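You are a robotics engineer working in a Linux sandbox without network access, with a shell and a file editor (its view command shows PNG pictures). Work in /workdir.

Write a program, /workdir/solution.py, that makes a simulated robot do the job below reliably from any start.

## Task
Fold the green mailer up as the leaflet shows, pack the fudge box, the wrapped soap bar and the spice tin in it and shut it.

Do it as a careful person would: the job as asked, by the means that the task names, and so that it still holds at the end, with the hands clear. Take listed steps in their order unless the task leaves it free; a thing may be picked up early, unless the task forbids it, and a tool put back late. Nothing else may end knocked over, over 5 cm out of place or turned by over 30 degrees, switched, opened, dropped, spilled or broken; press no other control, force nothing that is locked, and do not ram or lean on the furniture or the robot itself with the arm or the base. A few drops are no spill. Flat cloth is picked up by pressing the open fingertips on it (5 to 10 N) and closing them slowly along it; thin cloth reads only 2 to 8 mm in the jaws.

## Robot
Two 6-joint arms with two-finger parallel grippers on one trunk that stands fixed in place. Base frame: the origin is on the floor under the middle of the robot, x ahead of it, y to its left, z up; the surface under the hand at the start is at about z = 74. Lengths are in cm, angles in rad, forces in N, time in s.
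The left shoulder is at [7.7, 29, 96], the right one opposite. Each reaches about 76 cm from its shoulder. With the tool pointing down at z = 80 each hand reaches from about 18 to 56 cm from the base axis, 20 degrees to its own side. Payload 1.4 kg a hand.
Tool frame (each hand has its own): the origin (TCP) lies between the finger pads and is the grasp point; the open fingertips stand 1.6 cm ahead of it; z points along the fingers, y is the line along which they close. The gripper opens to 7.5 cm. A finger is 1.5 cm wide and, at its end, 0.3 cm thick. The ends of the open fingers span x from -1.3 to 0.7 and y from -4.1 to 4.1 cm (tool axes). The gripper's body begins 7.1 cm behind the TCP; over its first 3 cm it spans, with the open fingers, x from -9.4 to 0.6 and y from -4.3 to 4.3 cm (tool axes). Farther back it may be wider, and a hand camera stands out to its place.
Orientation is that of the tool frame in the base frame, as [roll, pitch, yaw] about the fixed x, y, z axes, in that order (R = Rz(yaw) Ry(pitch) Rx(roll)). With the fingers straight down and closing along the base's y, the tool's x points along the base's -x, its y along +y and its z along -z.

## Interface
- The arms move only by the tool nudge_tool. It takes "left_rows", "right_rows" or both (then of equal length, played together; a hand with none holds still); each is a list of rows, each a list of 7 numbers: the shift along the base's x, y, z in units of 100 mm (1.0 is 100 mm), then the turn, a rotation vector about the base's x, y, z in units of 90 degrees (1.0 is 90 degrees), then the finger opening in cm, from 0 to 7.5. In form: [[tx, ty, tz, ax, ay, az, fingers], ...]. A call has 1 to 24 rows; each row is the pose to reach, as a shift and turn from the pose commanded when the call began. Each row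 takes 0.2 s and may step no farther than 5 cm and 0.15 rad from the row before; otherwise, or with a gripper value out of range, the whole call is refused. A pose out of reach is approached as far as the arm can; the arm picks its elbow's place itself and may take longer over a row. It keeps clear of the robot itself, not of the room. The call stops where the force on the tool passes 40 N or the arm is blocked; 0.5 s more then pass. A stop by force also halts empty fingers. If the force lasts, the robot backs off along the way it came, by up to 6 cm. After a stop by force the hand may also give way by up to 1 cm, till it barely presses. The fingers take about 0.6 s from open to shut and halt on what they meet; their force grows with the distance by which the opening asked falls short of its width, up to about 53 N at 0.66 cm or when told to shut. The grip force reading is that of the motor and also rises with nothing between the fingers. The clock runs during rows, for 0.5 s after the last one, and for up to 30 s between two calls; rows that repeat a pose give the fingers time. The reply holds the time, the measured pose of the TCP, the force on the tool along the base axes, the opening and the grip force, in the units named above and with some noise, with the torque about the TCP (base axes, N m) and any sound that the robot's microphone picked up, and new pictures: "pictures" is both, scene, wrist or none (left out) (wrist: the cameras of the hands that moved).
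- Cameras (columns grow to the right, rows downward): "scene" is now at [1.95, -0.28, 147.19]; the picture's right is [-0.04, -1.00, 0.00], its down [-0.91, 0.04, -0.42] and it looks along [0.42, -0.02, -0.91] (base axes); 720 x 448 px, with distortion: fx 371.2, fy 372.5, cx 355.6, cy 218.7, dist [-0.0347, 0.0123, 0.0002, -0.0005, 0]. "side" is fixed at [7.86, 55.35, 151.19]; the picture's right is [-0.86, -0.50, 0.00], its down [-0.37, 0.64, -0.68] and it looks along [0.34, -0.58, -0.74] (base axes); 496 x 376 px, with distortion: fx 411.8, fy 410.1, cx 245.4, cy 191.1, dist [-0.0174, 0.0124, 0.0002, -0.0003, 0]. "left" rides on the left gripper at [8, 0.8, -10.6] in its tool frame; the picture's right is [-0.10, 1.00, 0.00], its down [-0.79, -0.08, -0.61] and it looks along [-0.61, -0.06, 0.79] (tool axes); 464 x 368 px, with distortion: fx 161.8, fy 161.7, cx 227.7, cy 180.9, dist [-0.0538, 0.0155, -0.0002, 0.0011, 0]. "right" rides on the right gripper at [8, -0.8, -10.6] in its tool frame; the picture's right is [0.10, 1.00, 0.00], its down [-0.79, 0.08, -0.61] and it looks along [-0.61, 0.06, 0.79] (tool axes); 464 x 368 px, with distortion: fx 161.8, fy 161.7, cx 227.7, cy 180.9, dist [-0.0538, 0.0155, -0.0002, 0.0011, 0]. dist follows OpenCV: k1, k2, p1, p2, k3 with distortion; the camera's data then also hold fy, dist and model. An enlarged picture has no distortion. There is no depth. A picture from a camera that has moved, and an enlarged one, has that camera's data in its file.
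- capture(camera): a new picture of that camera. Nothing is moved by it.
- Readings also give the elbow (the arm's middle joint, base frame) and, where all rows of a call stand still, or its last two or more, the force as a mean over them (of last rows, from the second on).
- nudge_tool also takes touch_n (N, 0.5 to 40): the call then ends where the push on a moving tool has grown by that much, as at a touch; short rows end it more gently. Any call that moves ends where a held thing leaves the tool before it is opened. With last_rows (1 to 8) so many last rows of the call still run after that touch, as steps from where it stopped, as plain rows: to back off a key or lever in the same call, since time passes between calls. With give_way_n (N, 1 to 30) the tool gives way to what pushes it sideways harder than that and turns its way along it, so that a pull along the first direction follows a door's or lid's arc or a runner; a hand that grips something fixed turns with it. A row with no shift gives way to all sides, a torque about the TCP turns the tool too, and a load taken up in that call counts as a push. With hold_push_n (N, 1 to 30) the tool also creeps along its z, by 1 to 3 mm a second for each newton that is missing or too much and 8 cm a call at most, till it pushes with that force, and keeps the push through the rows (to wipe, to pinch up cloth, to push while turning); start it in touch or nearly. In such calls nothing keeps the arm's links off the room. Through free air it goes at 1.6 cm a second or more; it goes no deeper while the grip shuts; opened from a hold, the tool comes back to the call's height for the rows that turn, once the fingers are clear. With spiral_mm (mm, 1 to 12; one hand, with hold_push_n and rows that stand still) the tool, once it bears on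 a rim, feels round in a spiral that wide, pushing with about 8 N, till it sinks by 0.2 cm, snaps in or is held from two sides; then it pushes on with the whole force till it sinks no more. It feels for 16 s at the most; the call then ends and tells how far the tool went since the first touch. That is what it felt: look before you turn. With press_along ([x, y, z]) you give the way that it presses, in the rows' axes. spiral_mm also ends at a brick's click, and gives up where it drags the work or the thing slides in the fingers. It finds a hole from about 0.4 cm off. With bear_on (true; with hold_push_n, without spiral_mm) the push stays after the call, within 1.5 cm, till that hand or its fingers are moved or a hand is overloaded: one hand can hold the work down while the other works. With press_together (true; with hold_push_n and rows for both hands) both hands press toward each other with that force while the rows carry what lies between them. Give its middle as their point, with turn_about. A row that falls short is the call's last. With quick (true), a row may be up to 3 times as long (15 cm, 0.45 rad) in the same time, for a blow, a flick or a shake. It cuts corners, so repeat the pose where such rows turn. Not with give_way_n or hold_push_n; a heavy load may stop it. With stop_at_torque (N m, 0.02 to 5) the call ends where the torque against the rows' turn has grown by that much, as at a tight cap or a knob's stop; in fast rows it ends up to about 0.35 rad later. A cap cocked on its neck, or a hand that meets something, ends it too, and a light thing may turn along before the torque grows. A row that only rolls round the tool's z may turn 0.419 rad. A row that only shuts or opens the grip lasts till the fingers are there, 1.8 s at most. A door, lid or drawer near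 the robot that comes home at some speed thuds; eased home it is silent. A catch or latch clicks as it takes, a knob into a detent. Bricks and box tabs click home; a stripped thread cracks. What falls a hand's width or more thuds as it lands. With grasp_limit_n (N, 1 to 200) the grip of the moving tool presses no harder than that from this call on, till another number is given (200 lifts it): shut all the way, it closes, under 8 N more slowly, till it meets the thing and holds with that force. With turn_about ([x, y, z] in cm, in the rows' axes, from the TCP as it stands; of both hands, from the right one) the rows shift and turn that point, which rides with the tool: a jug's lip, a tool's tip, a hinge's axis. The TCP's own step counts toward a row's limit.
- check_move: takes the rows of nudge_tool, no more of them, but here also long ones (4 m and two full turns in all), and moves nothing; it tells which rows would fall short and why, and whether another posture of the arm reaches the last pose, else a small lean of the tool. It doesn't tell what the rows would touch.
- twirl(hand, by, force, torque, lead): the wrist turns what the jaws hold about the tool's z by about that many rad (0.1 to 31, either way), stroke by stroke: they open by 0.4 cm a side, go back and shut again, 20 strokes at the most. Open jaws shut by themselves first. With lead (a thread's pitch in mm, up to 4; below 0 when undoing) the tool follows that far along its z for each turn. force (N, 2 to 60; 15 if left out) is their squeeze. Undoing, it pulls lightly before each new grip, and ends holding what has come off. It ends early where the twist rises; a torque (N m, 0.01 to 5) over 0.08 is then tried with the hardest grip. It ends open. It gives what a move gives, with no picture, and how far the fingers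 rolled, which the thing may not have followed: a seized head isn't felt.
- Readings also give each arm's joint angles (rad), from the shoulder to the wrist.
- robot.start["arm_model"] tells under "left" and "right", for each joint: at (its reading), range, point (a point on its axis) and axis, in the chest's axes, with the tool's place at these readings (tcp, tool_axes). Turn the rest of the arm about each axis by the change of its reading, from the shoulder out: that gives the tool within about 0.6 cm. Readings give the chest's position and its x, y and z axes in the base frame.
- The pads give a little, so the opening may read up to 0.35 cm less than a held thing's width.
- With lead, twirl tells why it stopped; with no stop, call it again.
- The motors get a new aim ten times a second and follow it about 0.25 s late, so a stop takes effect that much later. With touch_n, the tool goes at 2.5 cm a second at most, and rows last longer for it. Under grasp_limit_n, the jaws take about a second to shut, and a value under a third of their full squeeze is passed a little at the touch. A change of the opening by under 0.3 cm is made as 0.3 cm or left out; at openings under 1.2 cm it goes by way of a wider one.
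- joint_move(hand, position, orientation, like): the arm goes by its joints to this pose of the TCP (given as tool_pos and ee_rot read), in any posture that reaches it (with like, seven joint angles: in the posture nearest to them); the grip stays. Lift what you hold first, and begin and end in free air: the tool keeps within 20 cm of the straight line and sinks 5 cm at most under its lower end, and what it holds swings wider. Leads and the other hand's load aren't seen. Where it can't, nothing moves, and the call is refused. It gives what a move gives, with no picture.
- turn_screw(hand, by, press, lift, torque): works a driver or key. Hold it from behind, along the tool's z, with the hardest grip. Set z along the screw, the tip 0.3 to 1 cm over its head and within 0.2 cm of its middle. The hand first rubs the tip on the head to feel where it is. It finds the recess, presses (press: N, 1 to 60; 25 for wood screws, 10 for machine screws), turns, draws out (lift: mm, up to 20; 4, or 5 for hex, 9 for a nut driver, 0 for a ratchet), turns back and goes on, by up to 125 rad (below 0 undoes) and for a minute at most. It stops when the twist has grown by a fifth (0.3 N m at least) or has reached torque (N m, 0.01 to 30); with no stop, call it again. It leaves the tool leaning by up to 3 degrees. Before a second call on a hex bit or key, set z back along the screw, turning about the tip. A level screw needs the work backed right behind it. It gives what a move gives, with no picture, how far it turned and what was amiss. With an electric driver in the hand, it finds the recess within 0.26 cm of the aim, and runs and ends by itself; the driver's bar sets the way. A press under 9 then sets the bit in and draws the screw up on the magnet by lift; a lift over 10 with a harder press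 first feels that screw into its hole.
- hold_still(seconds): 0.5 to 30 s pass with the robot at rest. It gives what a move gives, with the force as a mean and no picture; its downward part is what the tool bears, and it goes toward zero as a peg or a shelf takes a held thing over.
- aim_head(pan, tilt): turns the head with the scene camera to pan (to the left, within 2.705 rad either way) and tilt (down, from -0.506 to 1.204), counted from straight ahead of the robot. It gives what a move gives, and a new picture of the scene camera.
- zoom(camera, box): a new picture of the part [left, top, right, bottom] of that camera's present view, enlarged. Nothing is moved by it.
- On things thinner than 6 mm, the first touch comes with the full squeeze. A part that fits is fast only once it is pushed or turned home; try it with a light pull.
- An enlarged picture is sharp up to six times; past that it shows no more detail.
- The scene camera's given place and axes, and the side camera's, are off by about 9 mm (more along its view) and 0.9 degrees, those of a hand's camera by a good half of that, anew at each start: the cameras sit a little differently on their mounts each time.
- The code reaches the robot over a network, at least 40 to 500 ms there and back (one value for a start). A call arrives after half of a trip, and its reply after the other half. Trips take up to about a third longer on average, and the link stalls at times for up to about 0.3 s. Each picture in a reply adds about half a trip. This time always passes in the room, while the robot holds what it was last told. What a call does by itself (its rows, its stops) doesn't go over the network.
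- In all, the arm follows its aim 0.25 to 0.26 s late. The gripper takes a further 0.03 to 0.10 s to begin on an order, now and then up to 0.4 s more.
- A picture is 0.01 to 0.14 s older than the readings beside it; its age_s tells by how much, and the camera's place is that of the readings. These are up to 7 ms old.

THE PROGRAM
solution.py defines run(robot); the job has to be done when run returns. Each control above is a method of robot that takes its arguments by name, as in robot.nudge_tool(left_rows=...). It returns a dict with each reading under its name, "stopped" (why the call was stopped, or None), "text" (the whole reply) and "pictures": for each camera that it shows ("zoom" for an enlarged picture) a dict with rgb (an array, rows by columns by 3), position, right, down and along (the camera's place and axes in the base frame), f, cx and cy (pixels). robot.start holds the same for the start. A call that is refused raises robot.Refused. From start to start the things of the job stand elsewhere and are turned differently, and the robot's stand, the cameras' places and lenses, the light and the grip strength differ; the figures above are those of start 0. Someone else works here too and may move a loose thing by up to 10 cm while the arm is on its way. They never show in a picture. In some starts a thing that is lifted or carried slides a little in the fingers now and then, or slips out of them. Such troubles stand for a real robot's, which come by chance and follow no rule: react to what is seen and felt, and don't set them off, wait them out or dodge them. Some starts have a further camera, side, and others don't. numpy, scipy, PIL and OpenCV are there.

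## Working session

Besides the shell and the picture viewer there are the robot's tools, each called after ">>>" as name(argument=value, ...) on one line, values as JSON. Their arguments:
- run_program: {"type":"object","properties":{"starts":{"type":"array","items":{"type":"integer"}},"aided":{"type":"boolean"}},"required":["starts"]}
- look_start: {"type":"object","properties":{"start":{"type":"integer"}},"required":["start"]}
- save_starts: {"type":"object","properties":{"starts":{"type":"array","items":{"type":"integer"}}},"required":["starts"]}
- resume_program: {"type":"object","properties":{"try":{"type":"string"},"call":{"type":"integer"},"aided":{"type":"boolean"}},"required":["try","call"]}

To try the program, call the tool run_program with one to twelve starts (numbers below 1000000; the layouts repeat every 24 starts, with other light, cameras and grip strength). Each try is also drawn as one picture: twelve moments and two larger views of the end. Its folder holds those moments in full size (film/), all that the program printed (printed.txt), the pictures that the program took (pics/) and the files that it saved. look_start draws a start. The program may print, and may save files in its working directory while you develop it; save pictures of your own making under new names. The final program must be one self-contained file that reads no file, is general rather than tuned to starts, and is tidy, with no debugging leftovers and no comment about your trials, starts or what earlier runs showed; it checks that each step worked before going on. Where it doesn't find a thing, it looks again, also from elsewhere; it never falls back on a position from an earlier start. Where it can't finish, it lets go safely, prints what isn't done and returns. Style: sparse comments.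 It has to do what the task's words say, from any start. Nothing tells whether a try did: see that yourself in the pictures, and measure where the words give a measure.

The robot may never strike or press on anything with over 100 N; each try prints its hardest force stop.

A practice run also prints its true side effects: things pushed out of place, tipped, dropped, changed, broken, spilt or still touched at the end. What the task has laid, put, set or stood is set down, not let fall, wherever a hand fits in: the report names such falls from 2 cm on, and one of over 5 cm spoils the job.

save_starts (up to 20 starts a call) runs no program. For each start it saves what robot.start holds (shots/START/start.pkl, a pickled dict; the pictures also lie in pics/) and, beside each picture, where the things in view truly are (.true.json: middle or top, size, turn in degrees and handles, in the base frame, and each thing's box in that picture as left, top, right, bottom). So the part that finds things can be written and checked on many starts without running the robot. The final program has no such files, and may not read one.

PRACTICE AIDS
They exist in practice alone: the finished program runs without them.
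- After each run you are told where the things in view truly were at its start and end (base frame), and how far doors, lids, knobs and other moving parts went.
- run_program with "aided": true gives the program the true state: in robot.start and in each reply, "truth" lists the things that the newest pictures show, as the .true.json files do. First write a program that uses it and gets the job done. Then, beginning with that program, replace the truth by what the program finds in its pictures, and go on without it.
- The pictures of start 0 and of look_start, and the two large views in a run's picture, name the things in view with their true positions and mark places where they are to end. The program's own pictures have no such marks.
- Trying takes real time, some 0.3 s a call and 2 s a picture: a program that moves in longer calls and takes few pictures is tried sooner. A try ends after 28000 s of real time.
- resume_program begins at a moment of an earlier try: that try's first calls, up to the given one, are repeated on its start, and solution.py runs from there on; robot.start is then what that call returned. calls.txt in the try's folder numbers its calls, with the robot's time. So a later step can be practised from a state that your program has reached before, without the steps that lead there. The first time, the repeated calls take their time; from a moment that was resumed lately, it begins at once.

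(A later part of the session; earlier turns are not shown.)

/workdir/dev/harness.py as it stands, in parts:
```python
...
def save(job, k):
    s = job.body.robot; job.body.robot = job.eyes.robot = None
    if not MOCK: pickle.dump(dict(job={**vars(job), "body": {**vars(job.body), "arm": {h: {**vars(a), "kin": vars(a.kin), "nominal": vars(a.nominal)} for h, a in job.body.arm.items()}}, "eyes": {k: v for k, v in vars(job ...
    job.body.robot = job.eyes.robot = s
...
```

View /workdir/runs/126_start459/film.png

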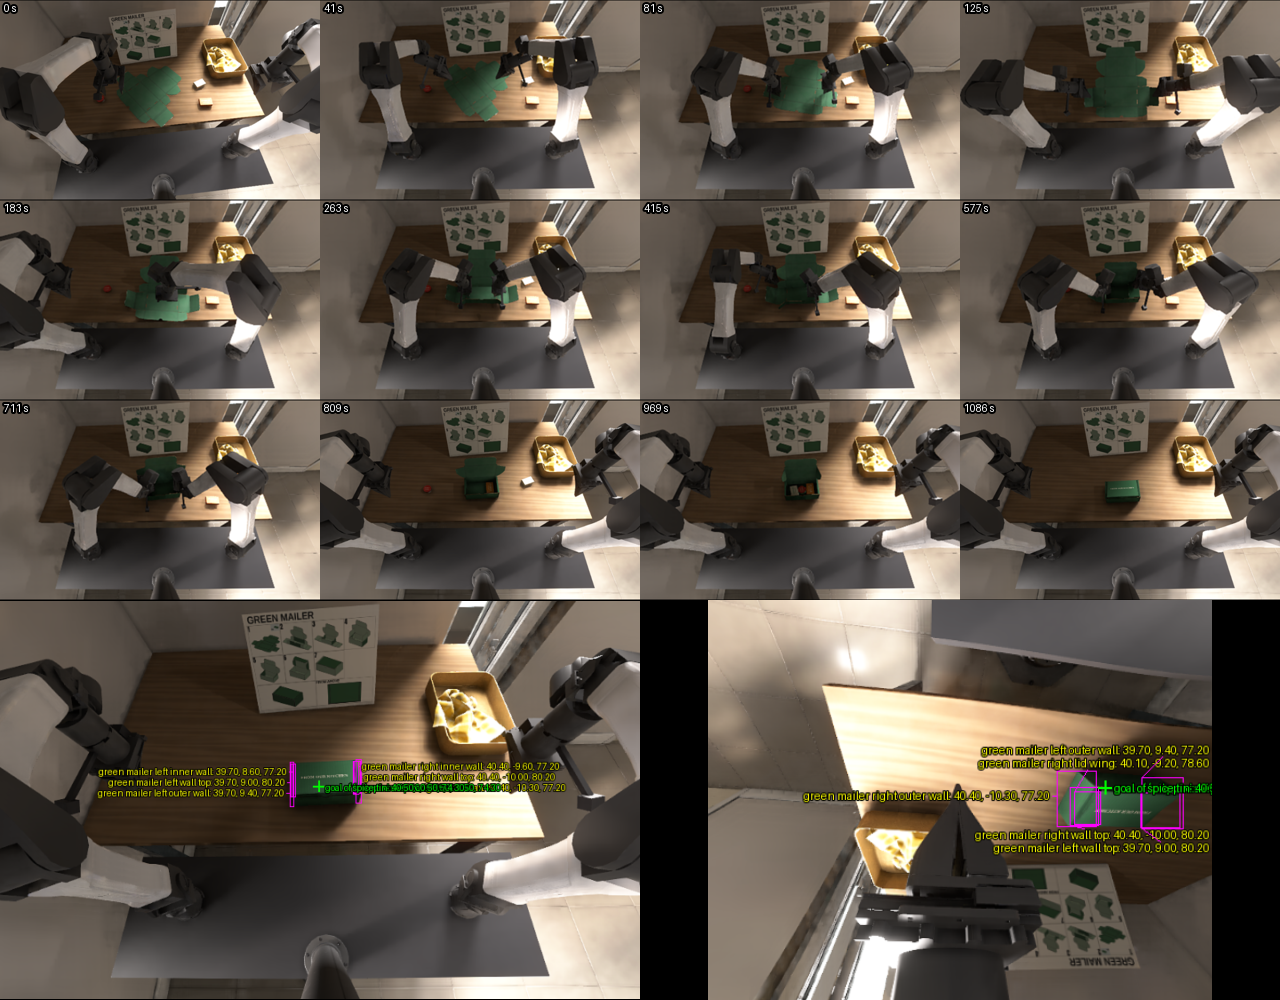

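View /workdir/runs/126_start459/pics/587_right.png

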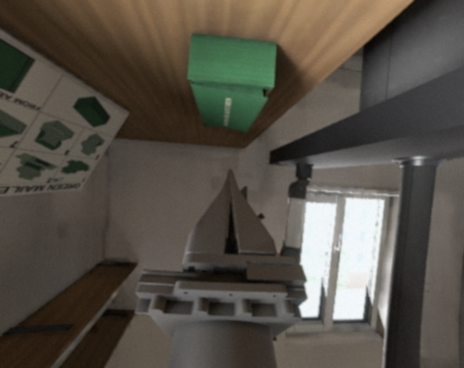

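```bash
cd /workdir; tail -40 runs/126_start459/log.txt | cut -c1-330; ls runs/126_start456/pics | tail -3; sed -n 1,117p src/c_watch.py
```

```text
 [497] r[ 1.5 -1.9 19.9] d[ 0.  -0.   0.1] g7.0 | flap=45 hinge[ 7.2 17.2] rear[ 0.6 22.4] front[-4.4 17.5]
LOOK[499] (43.7,-0.0,4) s0.79 left right front=89 back=89 lid=5 flap=43 LW=67 RW=68
== 20 bend_flap ('right',) call 499 t 993
 [500] r[ 1.5  1.6 21.1] d[-0.   0.2  0.6] g7.5 | hinge[ 5.2 17.2] rear[ 3.4 24.4] front[-0.2 17.8]
 [501] r[ 1.7  4.7 19.5] d[-0.2 -0.2 -0.3] g7.5 | hinge[ 5.2 17.2] rear[ 6.8 22.6] front[ 2.6 16.4]
 [502] r[ 1.5  3.  19.4] d[ 0.  -0.1  0. ] g0.2 | hinge[ 4.9 17.2] rear[ 3.1 19.5] front[ 3.  19.3]
 [503] r[ 1.4  7.4 16.8] d[0.1 0.1 0. ] g0.2 | base=13 lid=-3 flap=99 hinge[10.3 16.5] rear[ 7.4 16.9] front[ 7.4 16.7] fudge[5.5 0.4 2.6]t13 soap[-4.4 -0.5  2.8]t13 spice[ 0.4 -0.1  2.7]t13
 [504] r[ 1.6  6.4 13.3] d[-0.1  0.6  1.7] g2.2 | flap=143 hinge[ 9.5 16.8] rear[ 6.6 14.4] front[ 6.2 12.2]
 [505] r[ 1.5 -1.8 19.8] d[ 0.  -0.1  0.2] g7.0 | base=0 lid=1 flap=74 hinge[ 5.8 17.2] rear[ 0.7 22.3] front[-4.3 17.3] fudge[5.5 0.1 1.3]t0 soap[-4.3 -0.9  1.3]t0 spice[ 0.4 -0.5  1.3]t0
LOOK[507] (43.7,-0.0,4) s0.79 left right front=89 back=89 flap=74 LW=67 RW=68
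== 21 close_lid ('right',) call 507 t 1015
 [508] l[18.1  5.1 14.9] d[-0.1 -0.3 -0.1] g4.5 r[17.8  5.2 14.9] d[ 0.2 -0.3 -0.1] g4.6 | 
 [509] l[14.   4.  12.5] d[0.  0.8 0.5] g4.5 r[13.7  4.1 12. ] d[0.3 0.7 1. ] g4.6 | 
 [510] l[13.9  5.  12.7] d[ 0.1 -0.2  0.3] g4.5 r[13.8  5.3 13.3] d[ 0.2 -0.5 -0.3] g4.6 | 
 [511] l[13.9  4.7 12.8] d[0.1 0.1 0.2] g4.5 r[14.1  4.9 13.3] d[-0.1 -0.1 -0.2] g4.6 | 
 [512] l[ 6.6  4.9 12.3] d[-0.5 -0.2  0.8] g2.1 r[ 6.7  4.8 12.5] d[-0.6 -0.1  0.6] g2.1 | LW=143 RW=138 hinge[ 5.8 17.2] rear[ 3.8 12.5] front[ 5.9 12.5]
 [513] l[ 6.7 -0.1  9.3] d[-0.6 -0.   0.6] g2.1 r[ 6.5 -0.4  9.4] d[-0.4  0.2  0.5] g2.1 | box(43.0,0.2,3) back=91 lid=48 fudge[ 5.1 -0.9  1.3]t0 soap[-4.8 -1.6  1.3]t0 spice[ 0.1 -1.4  1.3]t0
 [514] r[18.1 -0.5 10.9] d[-0.1 -0.2  0.3] g3.6 | RW=88 hinge[-3.2 13.7] rear[-1.7  9.5] front[ 0.7 12.2]
LOOK[515] (42.9,0.2,3) s0.83 left right front=89 back=89 lid=50 flap=70 LW=86 RW=84 ERR LW:86/144
 [517] r[ 2.6 -3.3 16.2] d[ 0.  -0.1  0.2] g7.5 | hinge[-2.5 13.7] rear[ 0.4 16.9] front[-6.9 15.5]
 [518] r[ 2.1 -2.9 12.1] d[-0.6  0.2  0.5] g7.5 | hinge[-2.5 13.7] rear[ 0.9 12.7] front[-6.6 11.5]
 [519] r[ 1.7 -0.5  9.8] d[-0.2 -0.2 -0.1] g5.8 l[6.1 0.4 9.4] d[-0.3  0.2  0.5] g2.1 | box(43.2,0.1,4) flap=114 hinge[-2.5 13.5] rear[2.4 9.8] front[-3.4  9.8]
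LOOK[520] (43.1,0.2,5) s0.81 left right front=89 back=89 lid=44 flap=75 LW=88 RW=84 ERR flap:75/114 LW:88/145
 [521] r[ 1.5 -0.7  9.5] d[-0.   0.1 -0.2] g5.9 | hinge[-2.8 13.4] rear[2.3 9.5] front[-3.7  9.5]
 [522] l[17.8 -0.6 11.3] d[ 0.2 -0.1 -0.1] g3.6 | flap=130 LW=88 hinge[-2.5 13.8] rear[2.3 9.7] front[-2.7  9.6]
 [523] r[ 1.3 -0.1  9. ] d[ 0.2 -0.5 -0. ] g5.6 | hinge[-2.6 13.7] rear[2.7 9.2] front[-2.9  8.8]
LOOK[524] (42.9,0.3,5) s0.75 left right front=89 back=89 lid=38 flap=75 LW=89 RW=88 ERR lid:38/46 flap:75/129
 [525] r[ 1.5 -0.9  8.1] d[-0.  -0.5  0.2] g5.2 | box(42.3,-0.1,4) lid=54 flap=134 hinge[-4.2 12.4] rear[1.6 8.8] front[-3.4  7.5] fudge[ 5.7 -0.8  1.3]t0 soap[-4.2 -1.7  1.3]t0 spice[ 0.5 -1.3  1.3]t0
LOOK[526] (42.2,0.0,5) s0.65 left right front=89 back=89 lid=40 flap=74 LW=90 RW=83 ERR lid:40/54 flap:74/134
 [527] r[ 1.6 -1.7  7.2] d[-0.1 -0.4  0.1] g4.5 | box(40.9,-0.5,4) lid=64 flap=141 hinge[-5.8 10.9] rear[0.3 8.2] front[-3.7  6.2] fudge[ 5.8 -1.6  1.3]t0 soap[-4.1 -2.4  1.3]t0 spice[ 0.7 -2.   1.3]t0
LOOK[528] (40.8,-0.4,5) s0.58 left right front=89 back=89 lid=53 flap=74 LW=89 RW=88 ERR lid:53/64 flap:74/141
 [529] r[ 1.2 -1.   7.7] d[ 0.3 -1.8 -0.5] g4.8 | box(40.3,-0.4,3) lid=58 flap=138 hinge[-4.4 11.9] rear[1.2 8.4] front[-3.3  7.1]
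 [530] r[ 1.3 -2.3  7.4] d[ 0.2 -2.2 -0.3] g7.5 | lid=62 flap=105 hinge[-4.9 11.1] rear[1.4 7.9] front[-6.1  6.9]
 [531] r[ 1.3 -2.9  6.2] d[ 0.2 -2.2 -0. ] g7.5 | lid=86 flap=93 hinge[-6.   6.7] rear[0.9 6.3] front[-6.6  6.1]
 [532] r[ 1.7 -4.  20.1] d[-0.2 -0.6  0.3] g7.5 | box(40.0,-0.5,2) lid=83 flap=96 hinge[-6.3  7.4] rear[-0.2 20.1] front[-7.7 20. ] fudge[ 5.6 -1.1  1.3]t0 soap[-4.5 -1.6  1.3]t0 spice[ 0.4 -1.4  1.3]t0
LOOK[534] (39.9,-0.4,2) s0.80 left right front=89 back=89 lid=87 flap=114 LW=72 RW=69 ERR LW:72/89 RW:69/89
 [535] r[16.5 -0.1 18.6] d[-0.5  0.1  0.4] g0.0 | hinge[-5.3  7.4] rear[-0.1 18.6] front[-0.1 18.6]
SIDE lid 92/83 flap 115/96
PRINT FINISHED
PRINT steps 1 2 3 4 5 6 7 8 9 11 12 13 14 15 16 16 18 19 20 20 21 t 1086
589_zoom.png
591_right.json
591_right.png
# ---------------------------------------------------------------- following the folds

LEAST, MOST = np.array([{"base": (0, 30), "front": (-5, 125), "back": (-5, 125), "lid": (-30, 95), "flap": (-20, 140),
                         "outer": (-5, 94), "top": (-5, 95), "inner": (-10, 150), "ear": (-85, 130),
                         "wing": (-40, 130)}[name.split()[-1]] for name in NAMES]).T
LINKED = [{"base": 1, "back": 1}, {"base": 1, "back": 1, "front": -1}, {"back": 1, "lid": -1}, {"lid": 1, "flap": -1},
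          *({h + " outer": 1, h + " inner": -1} for h in HANDS)]


class Watch:
    """Fits the mailer's place and folds to a picture, by its green area and by the edges of its panels."""
    WAYS = 16

    def __init__(self, view, expected, changed):
        self.view, self.usual = view, expected.state
        self.doubt = np.r_[1.5, 1.5, 6, [25 if name in changed else 4 for name in NAMES]]
        self.fixed = [h + " top" for h in HANDS]
        for h in expected.latched:
            self.fixed += [f"{h} {part}" for part in SIDE_PARTS] + ["base", "front", "back"]
        self.doubt[[3 + NAMES.index(name) for name in self.fixed]] = 0.2 if len(self.fixed) > 2 else 3
        logs, shown = np.log(view.image + 5), view.hidden == 0
        green = np.clip(logs[..., 1] - logs[..., 0], -0.1, 0.5)
        small = cv2.resize(np.clip((green - 0.1) * 6, -1, 1) * shown, None, fx=0.5, fy=0.5, interpolation=cv2.INTER_AREA)
        self.green = np.dstack([np.maximum(small, 0), np.minimum(small, 0)])
        self.scale = view.focus[0] / norm(expected.origin - view.pose[0])
        slopes = [[cv2.Sobel(image, cv2.CV_32F, *order) / 8 for order in ((1, 0), (0, 1))] for image in (green, logs[..., 1])]
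        self.marks = np.zeros((2, self.WAYS, *shown.shape), np.float32)
        for k in range(self.WAYS):
            c, s = map(float, cos_sin(360 * k / self.WAYS))
            fall, step = (-(dx * c + dy * s) for dx, dy in slopes)
            fall, step = (np.maximum(across - 0.6 * np.abs(dy * c - dx * s), 0) for across, (dx, dy) in zip((fall, np.abs(step)), slopes))
            for kind, strength in enumerate((fall / 0.06 + step / 0.2, fall / 0.06 + step / 0.06)):
                self.marks[kind, k] = (strength ** 2 / (1 + strength ** 2) - 0.2) * shown
        self.marks[..., [0, -1], :] = self.marks[..., [0, -1]] = 0
        self.spread = np.array([[cv2.dilate(mark, np.ones((3, 3))) for mark in kind] for kind in self.marks])

    def outline(self, states):
        """The edges' samples in the picture: their pixels, outward ways, and lengths so far as they are in sight."""
        T = placements(states).astype(np.float32)
        R, origin = T[..., :3, :3], T[..., None, :3, 3]
        eye = (self.view.pose[0].astype(np.float32) - origin) @ R
        facing = np.sign(eye[:, EDGE_PANEL, 0, 2:])
        points = carried(T[:, EDGE_PANEL], EDGE_POINT + facing * Z * CARD / 2).astype(np.float32)
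        at = self.view.pixels(points)
        way = self.view.pixels(points + (R[:, EDGE_PANEL] @ EDGE_ALONG[..., None])[..., 0]) - at
        length = norm(way, axis=-1) + 1e-6
        local = (points[:, None] - origin) @ R
        share = local[..., 2] / (local[..., 2] - eye[..., 2] + 1e-4)
        crossed = panel_at(local[..., :2] + share[..., None] * (eye[..., :2] - local[..., :2]))
        seen = ~((share > 0.004) & (crossed == np.arange(len(NAMES))[:, None])).any(1)
        folded = np.clip(np.abs(states[:, 3 + EDGE_CREASE]) / 30 - 0.2, 0, 1)
        broadside = np.clip(0.4 + 7 * np.abs(eye[..., 0, 2]) / norm(eye[..., 0, :], axis=-1), 0, 1)[:, EDGE_PANEL]
        weight = seen * broadside * length / self.scale * np.where(EDGE_KIND == "crease", 0.4 * folded, 1)
        return at, way[..., ::-1] * (-1, 1) * facing / length[..., None], weight

    def marks_at(self, marks, pixels, out):
        ways = np.round(np.arctan2(out[..., 1], out[..., 0]) * self.WAYS / (2 * np.pi)).astype(int) % self.WAYS
        return marks[((EDGE_KIND == "crease") * 1, ways, *self.view.cells(pixels))]

    def scores(self, states):
        at, out, weight = self.outline(states)
        T = placements(states)
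        corners = [carried(T[:, i, None], np.c_[outline, np.zeros(len(outline))]) for i, outline in enumerate(OUTLINES)]
        polygons = [np.round(self.view.pixels(c) * 4 - 2).astype(np.int32) for c in corners]
        areas = []
        for rings in zip(*polygons):
            cover = np.zeros(self.green.shape, np.float32)
            for name, ring in zip(NAMES, rings):
                cv2.fillPoly(cover, [ring], (1, name not in ("base", "back")), shift=3)
            areas.append(np.vdot(cover, self.green) * 4 / self.scale ** 2)
        sunk = np.maximum(TABLE - 0.3 - np.concatenate(corners, 1)[..., 2].min(1), 0)
        return ((self.marks_at(self.spread, at, out) * weight).sum(1) + 0.7 * np.array(areas) - 5 * sunk ** 2
                - 1.2 * np.log1p(((states - self.usual) / self.doubt) ** 2).sum(1))

    def scanned(self, state, folds):
        way = np.r_[0, 0, 0, [folds.get(name, 0) for name in NAMES]]
        step = 1.5 if {"base", "back", "lid"} & set(folds) else 3
        states = state + way * step * np.arange(-80, 81)[:, None]
        states = states[((states[:, 3:] >= LEAST) & (states[:, 3:] <= MOST)).all(1)]
        return states[np.argmax(self.scores(states))]

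    def refined(self, state, reaches):
        for reach in reaches:
            at, out, weight = self.outline(state + np.r_[np.zeros((1, len(state))), np.diag(self.doubt) / 100])
            steps = np.arange(-reach, reach + 0.1, 0.5)[:, None]
            marks = self.marks_at(self.marks, at[0] + steps[..., None] * out[0], out[0])
            likely = np.exp(7 * marks - 2 * (steps / reach) ** 2)
            near = np.abs(steps - steps[likely.argmax(0), 0]) < 2.1
            offsets = (steps * likely * near).sum(0) / (likely * near).sum(0)
            weight = weight[0] * np.maximum(marks.max(0), 0)
            slopes, off = ((at[1:] - at[0]) * out[0]).sum(-1) * 100, (state - self.usual) / self.doubt
            change = np.zeros(len(state))
            for width in (reach, reach / 2, reach / 3):
                trust, pull = weight / (1 + ((offsets - change @ slopes) / width) ** 2), 6 / (1 + (off + change) ** 2)
                change = np.linalg.solve(slopes * trust @ slopes.T + np.diag(pull + reach), slopes * trust @ offsets - pull * off)
            state = state + change * self.doubt
            state[3:] = np.clip(state[3:], LEAST, MOST)
        return state

    def fitted(self, state):
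        state = np.r_[state[:3], np.clip(state[3:], LEAST, MOST)]
        moves = [folds for folds in [{name: 1} for name in NAMES] + LINKED if not set(folds) & set(self.fixed)]
        for folds in moves:
            if any(self.doubt[3 + NAMES.index(name)] > 10 for name in folds):
                state = self.scanned(state, folds)
        state = self.refined(state, (14, 10, 7, 5, 4))
        for folds in moves:
            state = self.scanned(state, folds)
        return self.refined(state, (7, 5, 4, 3, 3))

    def support(self, state):
        """How much of the cut edges that should be in sight is there."""
        at, out, weight = self.outline(state[None])
        weight = weight * self.view.shows(at) * (EDGE_KIND != "crease")
        return (weight * (self.marks_at(self.spread, at, out) > 0.3)).sum() / (weight.sum() + 5)
```

```bash
cd /workdir; sed -n 1,75p src/b_model.py; grep -n "class Good" -A30 src/c_vision.py | head -60; grep -n "SIZES\|KINDS" src/*.py | head; awk '/== 14/,/== 18/' runs/126_start459/log.txt | cut -c1-260
```

```text
# ---------------------------------------------------------------- the mailer
# Its axes: u along it to the right, v toward the lid, z up. Each panel has its parent, a point and
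# the direction of its crease, and its outline on the flat blank. The base's own fold is how far it
# rocks back under the lid's weight.

def blank_panels():
    def mirrored(half):
        return half + [(-u, v) for u, v in half[::-1]]

    notch = [(1.05 * np.cos(a), -11.8 + 1.05 * np.sin(a)) for a in rad([72, 36, 0])]
    panels = {
        "base": (None, (0, 5.65), (-1, 0), mirrored([(9.8, -5.65), (9.8, 5.65)])),
        "front": ("base", (0, -5.65), (-1, 0), mirrored(notch + [(9.5, -11.8), (9.5, -5.65)])),
        "back": ("base", (0, 5.65), (1, 0), mirrored([(9.5, 5.65), (9.5, 11.75)])),
        "lid": ("back", (0, 11.75), (1, 0), mirrored([(8.73, 11.75), (8.73, 22.8)])),
        "flap": ("lid", (0, 22.8), (1, 0), mirrored([(8.26, 22.8), (8.26, 26.2), (7.9, 27.25), (7.2, 27.95), (6.2, 28.3)])),
    }
    ear = [(9.5, 6.1), (14.3, 6.1), (14.76, 6.55), (14.76, 9.98), (12.25, 11.4), (9.5, 11.62)]
    wing = [(8.73, 11.95), (10.15, 12.5), (11.25, 13.2), (12.35, 14.35), (13.3, 15.7), (13.93, 16.85), (13.93, 20.28), (8.73, 22.17)]
    for h, s in SIDE.items():
        for name, parent, outline in (
                ("outer", "base", [(9.8, -5.8), (15.93, -5.8), (15.93, 5.8), (9.8, 5.8)]),
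                ("top", h + " outer", [(15.93, -5.42), (16.57, -5.42), (16.57, 5.42), (15.93, 5.42)]),
                ("inner", h + " top", [(16.57, -5.39), (22.56, -5.07), (22.56, 5.07), (16.57, 5.39)]),
                ("front ear", "front", [(u, -v) for u, v in ear[::-1]]), ("back ear", "back", ear), ("wing", "lid", wing)):
            panels[h + " " + name] = (parent, (s * outline[0][0], 0), (0, -s), [(s * u, v) for u, v in outline[::s]])
    return panels


CARD = 0.3
PANELS = blank_panels()
NAMES = list(PANELS)
PARENTS = [NAMES.index(p[0] or "base") for p in PANELS.values()]
HINGES = np.array([twist(vec(*p[1], 0), vec(*p[2], 0)) for p in PANELS.values()])
OUTLINES = [np.array(p[3]) for p in PANELS.values()]
SIDE_PARTS = ("outer", "top", "inner", "front ear", "back ear")
WINGS = [h + " wing" for h in HANDS]


def panel_map():
    """Which panel covers each millimetre of the blank (-1: none)."""
    cells = np.full((640, 640), -1, np.int16)
    for i, outline in enumerate(OUTLINES):
        cv2.fillPoly(cells, [np.round((outline[:, ::-1] + 32) * 80).astype(np.int32)], i, shift=3)
    return cells


PANEL_MAP = panel_map()


def panel_at(uv):
    cell = np.clip(uv * 10 + 320.5, 0, 639).astype(int)
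    return PANEL_MAP[cell[..., 0], cell[..., 1]]


def placements(states):
    """The panels' frames for states of x, y, turn and the creases' folds (cm and degrees)."""
    T = swings(HINGES, rad(states[..., 3:]))
    T[..., 0, :, :] = swings(twist(TCP, Z), rad(states[..., 2] - 90)) @ T[..., 0, :, :]
    T[..., 0, :2, 3] += states[..., :2]
    T[..., 0, 2, 3] += TABLE + CARD / 2
    for i in range(1, len(NAMES)):
        T[..., i, :, :] = T[..., PARENTS[i], :, :] @ T[..., i, :, :]
    return T


class Mailer:
    """Where the mailer lies, and how far each crease is folded."""

    def __init__(self, state):
        self.state = np.r_[state, np.zeros(len(NAMES) + 3 - len(state))]
        self.x, self.y, self.turn = self.state[:3]
        self.origin, self.R = vec(self.x, self.y, TABLE), rot(Z, self.turn - 90)

    def __getitem__(self, crease):
190:class Good:
191-    def __init__(self, kind, half, centre, axes, support=1.0):
192-        self.kind, self.half, self.centre, self.axes, self.support = kind, half, centre, axes, support
193-        self.width = 2 * half[1]
194-
195-    def surface(self):
196-        points = np.array([good_outline(self.half)[0] * (s, s, 1) for s in (1, 0.6, 0.2)])
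197-        return self.centre + points.reshape(-1, 3) @ self.axes.T
198-
199-    def overlaps(self, other):
200-        return norm((self.surface() - other.centre)[:, :2], axis=1).min() < 1.9
201-
202-
203-class Outlines:
204-    """Holds the outlines of goods against the crisp edges of a picture; shadows and wood grain are softer."""
205-    WAYS = 12
206-
207-    def __init__(self, view):
208-        self.view, self.red, logs = view, redness(view.image), np.log(view.image + 8)
209-        logs -= cv2.GaussianBlur(logs, (0, 0), 3)
210-        dx, dy = (cv2.Sobel(logs, cv2.CV_32F, *order) / 8 for order in ((1, 0), (0, 1)))
211-        grain = cv2.medianBlur(np.uint8(np.minimum(norm(np.dstack([dx, dy]), axis=-1) * 2000, 255)), 41) / 2000
212-        ways = [map(float, cos_sin(180 * k / self.WAYS)) for k in range(self.WAYS)]
213-        across = np.array([norm(dy * c - dx * s, axis=-1) - norm(dx * c + dy * s, axis=-1) for c, s in ways])
214-        strength = (np.maximum(across, 0) / (2.5 * grain + 0.004)) ** 1.5
215-        self.marks = np.float32(strength / (1 + strength))
216-        self.spread = np.array([cv2.GaussianBlur(cv2.dilate(mark, np.ones((5, 5))), (0, 0), 1) for mark in self.marks])
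217-
218-    def scores(self, half, centres, axes, marks, every=1):
219-        """A good must show an edge on each of its sides, and the tin is helped by its red lid."""
220-        view, (local, out) = self.view, (part[:, :, every // 2::every] for part in good_outline(half))
src/c_vision.py:170:HEIGHT, HALF_SIZES = 2, {"tin": [(2.5, 2.5)], "block": [(3.75, 2.25), (3.42, 2.2)]}
src/c_vision.py:242:        centres, halves = centres[self.view.shows(self.view.pixels(centres))], HALF_SIZES[kind]
== 14 pack ('block', 5.4) call 385 t 766
GOODS 3 block[ 34.7 -30.2] s0.77 e0.1,-1 block[ 48.1 -29.7] s0.76 e0.1,-1 tin[43.2 34.1] s0.68 e0.1,0
 [389] r[30.6 -9.4  7.3] d[0.  0.3 0.3] g7.5 | 
 [390] r[30.5 -9.7  2. ] d[0.2 0.6 0.4] g7.5 | 
 [391] r[30.8 -9.1  2.2] d[-0.1 -0.   0.2] g7.5 | 
 [392] r[30.6 -9.2  2.5] d[-0.   0.1 -0. ] g7.5 | 
 [393] r[30.5 -9.4  0.6] d[0.1 0.3 0.2] g7.5 | 
 [394] r[30.5 -9.4  0.5] d[0.1 0.3 0.2] g4.5 | 
 [395] r[30.5 -9.2  3.2] d[ 0.  -0.1  0. ] g4.5 | fudge[29.9 -9.   3.6]t0
 [396] r[18.4 -3.   2.7] d[0.1 0.4 0.6] g4.5 | fudge[18.3 -2.3  3.1]t2
 [397] r[ 3.6 -1.5  9.5] d[-0.1  0.4  0.3] g4.5 | fudge[ 3.5 -0.9  9.8]t11
 [398] r[ 3.8 -1.3  9.7] d[-0.3  0.2  0.1] g4.5 | 
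 [399] r[ 3.2 -0.8 10.2] d[ 0.3 -0.3 -0.4] g4.5 | fudge[ 3.2 -0.1 10.5]t11
   slide 0.4
 [401] r[ 5.3 -0.5  1.4] d[-0.   0.5  0.1] g4.5 | fudge[5.2 0.1 1.8]t12
 [402] r[5.2 0.3 1.3] d[ 0.1 -0.3  0.1] g4.5 | fudge[5.  0.9 1.7]t11
 [403] r[5.2 0.  1.3] d[0.1 0.  0.1] g4.5 | 
 [404] r[ 5.3 -0.1  1.3] d[-0.   0.2  0.1] g5.2 | fudge[5.4 0.7 1.3]t0
 [405] r[ 3.4 -0.8  9.4] d[0.1 0.  0.4] g5.2 | 
LOOK[407] (42.5,0.1,3) s0.80 left right front=89 back=89
   filling 40
   filling 40
   filling 40
== 15 pack ('block', -5.4) call 407 t 807
GOODS 2 block[ 48.1 -29.7] s0.76 e0.1,-1 tin[43.2 34.1] s0.67 e0.0,0
 [411] r[29.4  3.7  7.7] d[ 0.1  0.1 -0.1] g7.5 | 
 [412] r[29.5  3.6  2.3] d[-0.1  0.2  0.1] g7.5 | 
 [413] r[29.4  4.   2.4] d[ 0.1 -0.2  0. ] g7.5 | 
 [414] r[29.4  3.6  2.4] d[0.1 0.2 0.1] g7.5 | 
 [415] r[29.4  3.9  0.7] d[ 0.1 -0.1 -0. ] g7.5 | 
 [416] r[29.4  3.8  0.6] d[ 0.1 -0.   0.1] g4.5 | 
 [417] r[29.2  3.7  2.9] d[0.2 0.2 0.4] g4.5 | soap[29.8  3.8  3.2]t1
 [418] r[18.5 -3.1  2.8] d[0.  0.5 0.5] g4.5 | soap[18.6 -2.7  3.1]t1
 [419] r[-3.2 -1.5  9.4] d[-0.3  0.4  0.4] g4.5 | soap[-3.  -1.2  9.8]t11
 [420] r[-3.9 -0.8 10.1] d[ 0.4 -0.3 -0.3] g4.5 | soap[-3.8 -0.6 10.5]t12
 [421] r[-3.4 -1.1  9.9] d[-0.1 -0.  -0.1] g4.5 | soap[-3.2 -0.8 10.2]t11
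   slide 0.3
 [423] r[-4.9 -0.4  1.4] d[-0.4  0.3  0. ] g4.5 | soap[-4.6  0.   1.7]t11
 [424] r[-5.6  0.   1.6] d[ 0.3 -0.1 -0.1] g4.5 | soap[-5.2  0.5  1.9]t12
 [425] r[-5.3 -0.2  1.4] d[0.1 0.1 0.1] g4.5 | 
  >>[426] right hand out of reach, approached as far as the arm can: row 1 (row 1: the arm can't take that pose from this posture; short by 0.0 cm and 0.052 rad)
 [427] r[-5.3 -0.   1.4] d[ 0.1 -0.   0. ] g5.0 | soap[-5.2  0.3  1.3]t0
 [428] r[-3.7 -0.8  9.6] d[ 0.2 -0.   0.2] g5.0 | soap[-4.3 -0.3  1.3]t0
LOOK[431] (42.4,0.1,3) s0.81 left right front=89 back=89
   filling 71
   filling 71
   filling 71
== 16 pack ('tin', 0) call 431 t 848
GOODS 1 tin[43.1 34.1] s0.64 e0.1,0
 [435] l[33.6  2.2  7.4] d[0.3 0.6 0.2] g7.5 | 
 [436] l[33.7  2.2  2.2] d[0.2 0.5 0.2] g7.5 | 
 [437] l[34.   3.1  2.5] d[-0.1 -0.4 -0. ] g7.5 | 
 [438] l[33.9  2.6  2.4] d[-0.   0.1  0. ] g7.5 | 
 [439] l[33.9  2.6  0.8] d[-0.1  0.1 -0.1] g7.5 | 
 [440] l[33.9  2.6  0.6] d[-0.   0.2  0.1] g4.9 | 
 [441] l[33.8  2.6  3.2] d[ 0.1 -0.   0. ] g4.9 | spice[-33.7   2.8   2.5]t0
  >>[442] stopped in row 1 (left hand): the held thing left the tool; the commanded pose is now the measured one
 [442] l[33.6  2.3  3.2] d[-0.  0.  0.] g3.8 | spice[-33.8   2.8   1. ]t0
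PRINT pack was stopped: stopped in row 1 (left hand): the held thing left the tool; the commanded pose is now the measured one
 [443] l[33.7  2.3  3.2] d[-0.  -0.  -0.1] g5.8 | 
 [444] l[33.8 -1.4 10.2] d[0.2 0.5 0.3] g5.8 | 
LOOK[448] (42.5,0.1,3) s0.83 left right front=89 back=89
   filling 71
== 16 pack ('tin', 0) call 448 t 872
   filling 71
GOODS 1 tin[43.2 34. ] s0.67 e0.1,0
 [452] l[33.4  2.2  7.4] d[0.4 0.6 0.3] g7.5 | 
 [453] l[33.3  2.3  2.2] d[0.5 0.5 0.2] g7.5 | 
 [454] l[33.8  3.2  2.5] d[-0.1 -0.4 -0. ] g7.5 | 
 [455] l[33.7  2.5  2.2] d[0.1 0.3 0.2] g7.5 | 
 [456] l[33.7  2.7  0.6] d[0.1 0.2 0.1] g7.5 | 
 [457] l[33.7  2.6  0.4] d[0.1 0.3 0.3] g4.9 | 
 [458] l[33.6  3.   3.3] d[ 0.1 -0.4 -0.1] g4.9 | spice[-33.5   3.2   3.8]t1
 [459] l[18.3 -2.   3.5] d[ 0.   0.  -0.3] g4.9 | spice[-18.3  -1.9   4.1]t0
 [460] l[-0.1 -1.4  9.5] d[-0.   0.2  0.3] g4.9 | spice[ 0.1 -1.5  9.9]t10
 [461] l[-0.  -1.   9.9] d[-0.1 -0.3 -0. ] g4.9 | 
 [462] l[-0.4 -1.1  9.8] d[ 0.2 -0.1  0. ] g4.9 | 
   slide 0.0
 [464] l[-0.2  0.   1.6] d[ 0.   0.2 -0.1] g4.9 | spice[ 0.3 -0.1  2. ]t10
 [465] l[-0.1  0.2  1.4] d[-0.1  0.   0.1] g4.9 | 
 [466] l[0.1 0.4 1.4] d[-0.2 -0.1  0. ] g5.7 | box(42.3,0.1,4) spice[0.2 0.1 1.3]t0
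 [467] l[ 0.  -1.1  9.7] d[-0.2 -0.1  0.1] g5.7 | 
LOOK[469] (42.2,0.2,4) s0.84 left right front=89 back=89
   filling 96
== 18 bend_wing ('left',) call 469 t 907
```

```bash
cd /workdir; python3 - <<'E'
from PIL import Image
a=Image.open('runs/126_start459/pics/587_right.png').crop((170,20,300,150)).resize((650,650),Image.BICUBIC)
b=Image.open('runs/126_start456/pics/591_right.png').crop((170,20,300,150)).resize((650,650),Image.BICUBIC)
m=Image.new('RGB',(1300,650));m.paste(a,(0,0));m.paste(b,(650,0));m.save('/tmp/m.png')
E
for d in runs/12[3-6]_start*; do echo -n "$(basename $d): "; awk '/== 21/,0' $d/log.txt | grep -o "box([^)]*).*" | grep fudge | tail -1 | cut -c1-220; done
```

```text
123_start361: box(41.2,0.2,1) lid=81 flap=97 hinge[-6.1  7.7] rear[-0.  7.] front[-7.5  6.4] fudge[ 5.1 -1.4  1.3]t0 soap[-5.1 -0.7  1.3]t0 spice[-0.2 -0.8  1.3]t0
123_start363: box(42.5,0.7,4) back=91 lid=48 fudge[ 4.3 -1.1  1.3]t0 soap[-5.9 -1.1  1.3]t0 spice[-0.5 -0.8  1.3]t0
123_start364: box(41.7,-0.6,4) back=91 lid=48 RW=143 fudge[ 5.4 -0.8  1.3]t0 spice[ 0.2 -1.   1.3]t0
123_start366: box(41.4,-0.2,3) LW=89 hinge[-6.4  8.3] rear[0.2 7.1] front[-7.2  6.4] fudge[ 5.5 -1.5  1.3]t0 soap[-4.7 -1.4  1.3]t0 spice[ 0.5 -1.2  1.3]t0
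123_start370: 123_start372: 123_start374: box(40.9,-0.4,6) lid=83 flap=96 hinge[-6.1  7.3] rear[0.  6.9] front[-7.4  6.3] fudge[ 5.6 -0.   1.3]t0 soap[-5.1  0.8  1.3]t0 spice[0.3 1.1 1.3]t0
123_start377: 123_start379: 123_start380: 123_start382: box(39.7,-1.0,0) lid=81 flap=97 hinge[-6.1  7.8] rear[0.  6.9] front[-7.5  6.4] fudge[ 5.4 -0.9  1.3]t0 soap[-4.7 -0.6  1.3]t0 spice[ 0.4 -0.8  1.3]t0
123_start383: 124_start372: 124_start383: 124_start402: box(40.9,0.0,0) lid=85 flap=94 fudge[ 6.  -1.5  1.3]t0 soap[-5.  -0.8  1.3]t0 spice[ 0.6 -1.2  1.3]t0
124_start405: box(41.3,-1.9,-1) lid=80 flap=98 hinge[-6.2  7.8] rear[-0.  7.] front[-7.5  6.4] fudge[ 5.3 -0.8  1.3]t0 soap[-4.9 -0.8  1.3]t0 spice[ 0.1 -0.9  1.3]t0
124_start408: 124_start410: box(41.6,2.1,1) lid=83 flap=96 hinge[-5.6  7.4] rear[0.2 6.9] front[-7.3  6.2] fudge[ 5.8 -0.5  1.3]t0
124_start411: box(39.9,-0.7,3) lid=91 flap=88 hinge[-5.7  5.8] rear[0.3 6. ] front[-7.2  5.9] fudge[ 5.4 -0.3  1.3]t0
124_start413: box(41.7,0.3,3) flap=104 hinge[-2.8 12.7] rear[2.  9.8] front[-3.9  9.8] fudge[5.6 0.7 1.3]t0 spice[0.5 0.4 1.3]t0
124_start415: box(41.4,-0.2,2) lid=84 flap=96 hinge[-6.2  7.2] rear[-0.   6.9] front[-7.5  6.3] fudge[ 5.9 -1.1  1.3]t0 soap[-4.6 -0.9  1.3]t0 spice[ 0.4 -1.1  1.3]t0
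124_start417: 124_start421: box(39.8,-1.4,3) lid=80 flap=98 hinge[-6.1  8. ] rear[0.2 7.1] front[-7.3  6.5] fudge[ 5.6 -1.   1.3]t0 soap[-4.7 -0.9  1.3]t0 spice[ 0.3 -1.   1.3]t0
124_start423: box(41.5,-0.3,-0) lid=48 fudge[ 5.2 -0.9  1.3]t0 soap[-4.8 -0.8  1.3]t0
125_start433: box(39.7,-0.5,-0) lid=81 flap=98 hinge[-6.3  7.8] rear[0.2 7. ] front[-7.3  6.4] fudge[ 5.4 -0.8  1.3]t0 soap[-5.1 -0.9  1.3]t0 spice[-0.2 -0.9  1.3]t0
125_start435: box(40.3,0.5,2) lid=91 flap=88 hinge[-5.9  5.8] rear[-0.  6.] front[-7.5  6. ] fudge[ 5.4 -0.5  1.3]t0 soap[-5.2 -0.5  1.3]t0 spice[ 0.4 -0.4  1.3]t0
125_start436: box(41.5,1.8,-2) lid=84 flap=95 hinge[-5.8  7.2] rear[-0.2  6.8] front[-7.6  6.3] fudge[ 5.5 -0.5  1.3]t0 spice[ 0.  -0.3  1.3]t0
125_start438: box(41.5,-2.2,1) lid=80 flap=98 hinge[-5.9  7.9] rear[0.1 7.1] front[-7.3  6.5] fudge[ 5.6 -1.2  1.3]t0 soap[-4.8 -0.8  1.3]t0 spice[ 0.  -0.7  1.3]t0
125_start441: box(41.7,-2.7,6) LW=89 hinge[-6.9  7.8] rear[0.  6.8] front[-7.5  6.2] fudge[ 5.7 -2.1  1.3]t0 soap[-4.6 -1.8  1.3]t0 spice[ 0.3 -1.7  1.3]t0
125_start444: box(41.7,-0.3,-2) lid=78 flap=99 hinge[-5.9  8.2] rear[0.  7.1] front[-7.5  6.4] fudge[ 5.5 -1.3  1.3]t0
125_start446: box(39.2,-1.0,1) lid=77 flap=100 hinge[-5.8  8.4] rear[0.4 7.2] front[-7.   6.5] fudge[ 5.4 -1.2  1.3]t0
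125_start447: 125_start449: box(41.7,-0.5,-1) lid=47 fudge[ 5.5 -1.6  1.3]t0 soap[-4.8 -2.   1.3]t0 spice[ 0.2 -1.2  1.3]t0
125_start451: box(42.6,-0.7,3) back=91 lid=48 LW=143 fudge[ 5.2 -0.9  1.3]t0 soap[-5.4 -0.9  1.3]t0 spice[-0.3 -1.   1.3]t0
125_start452: box(43.1,-1.8,6) lid=83 flap=96 hinge[-6.2  7.4] rear[-0.   6.9] front[-7.5  6.4] fudge[ 5.4 -1.2  1.3]t0 soap[-4.9 -0.9  1.3]t0 spice[ 0.1 -1.1  1.3]t0
125_start453: box(41.3,-0.3,3) lid=91 flap=88 hinge[-6.1  5.8] rear[0.  6.1] front[-7.5  6.1] fudge[ 5.5 -1.1  1.3]t0 soap[-4.8 -0.3  1.3]t0 spice[ 0.3 -0.9  1.3]t0
126_start456: box(40.8,0.2,3) back=91 lid=48 LW=145 fudge[ 5.1 -0.9  1.3]t0
126_start458: box(40.2,-0.4,-2) lid=78 flap=99 hinge[-6.1  8.3] rear[0.2 7.1] front[-7.3  6.5] fudge[ 5.5 -0.7  1.3]t0
126_start459: box(40.0,-0.5,2) lid=83 flap=96 hinge[-6.3  7.4] rear[-0.2 20.1] front[-7.7 20. ] fudge[ 5.6 -1.1  1.3]t0 soap[-4.5 -1.6  1.3]t0 spice[ 0.4 -1.4  1.3]t0
126_start461: box(42.5,-0.3,-3) lid=83 flap=96 hinge[-6.   7.4] rear[0.1 6.9] front[-7.4  6.3] fudge[ 5.1 -1.2  1.3]t0
126_start463: box(41.0,-1.7,-1) lid=82 flap=96 hinge[-6.2  7.4] rear[-0.2  6.9] front[-7.6  6.4] fudge[ 5.6 -1.4  1.3]t0 spice[ 0.1 -1.1  1.3]t0
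126_start464: box(41.8,-1.2,-3) lid=49 fudge[ 5.3 -1.   1.3]t0 soap[-5.1 -0.2  1.3]t0
126_start466: box(41.6,-2.6,2) lid=48 LW=140 fudge[ 5.8 -0.5  1.3]t0 soap[-4.6 -0.5  1.3]t0 spice[ 0.6 -0.7  1.3]t0
126_start469: box(41.3,-0.5,3) lid=65 flap=136 hinge[-5.1 10.7] rear[0.6 8.5] front[-3.5  6.3] fudge[ 5.8 -1.2  1.3]t0 soap[-4.5 -0.7  1.3]t0 spice[ 0.3 -0.7  1.3]t0
126_start471: 126_start472: box(42.6,3.5,-3) lid=46 RW=145 fudge[ 5.5 -0.5  1.3]t0 soap[-4.6 -1.6  1.3]t0 spice[ 0.1 -0.7  1.3]t0
126_start474: box(39.9,-0.1,1) lid=85 flap=94 hinge[-6.2  7. ] rear[-0.3  6.8] front[-7.7  6.3] fudge[ 5.3 -1.   1.3]t0 spice[ 0.1 -0.6  1.3]t0
126_start479: box(40.2,0.0,3) back=91 lid=48 RW=143 fudge[ 5.4 -0.6  1.3]t0 soap[-4.6 -1.1  1.3]t0 spice[ 0.1 -0.4  1.3]t0
```

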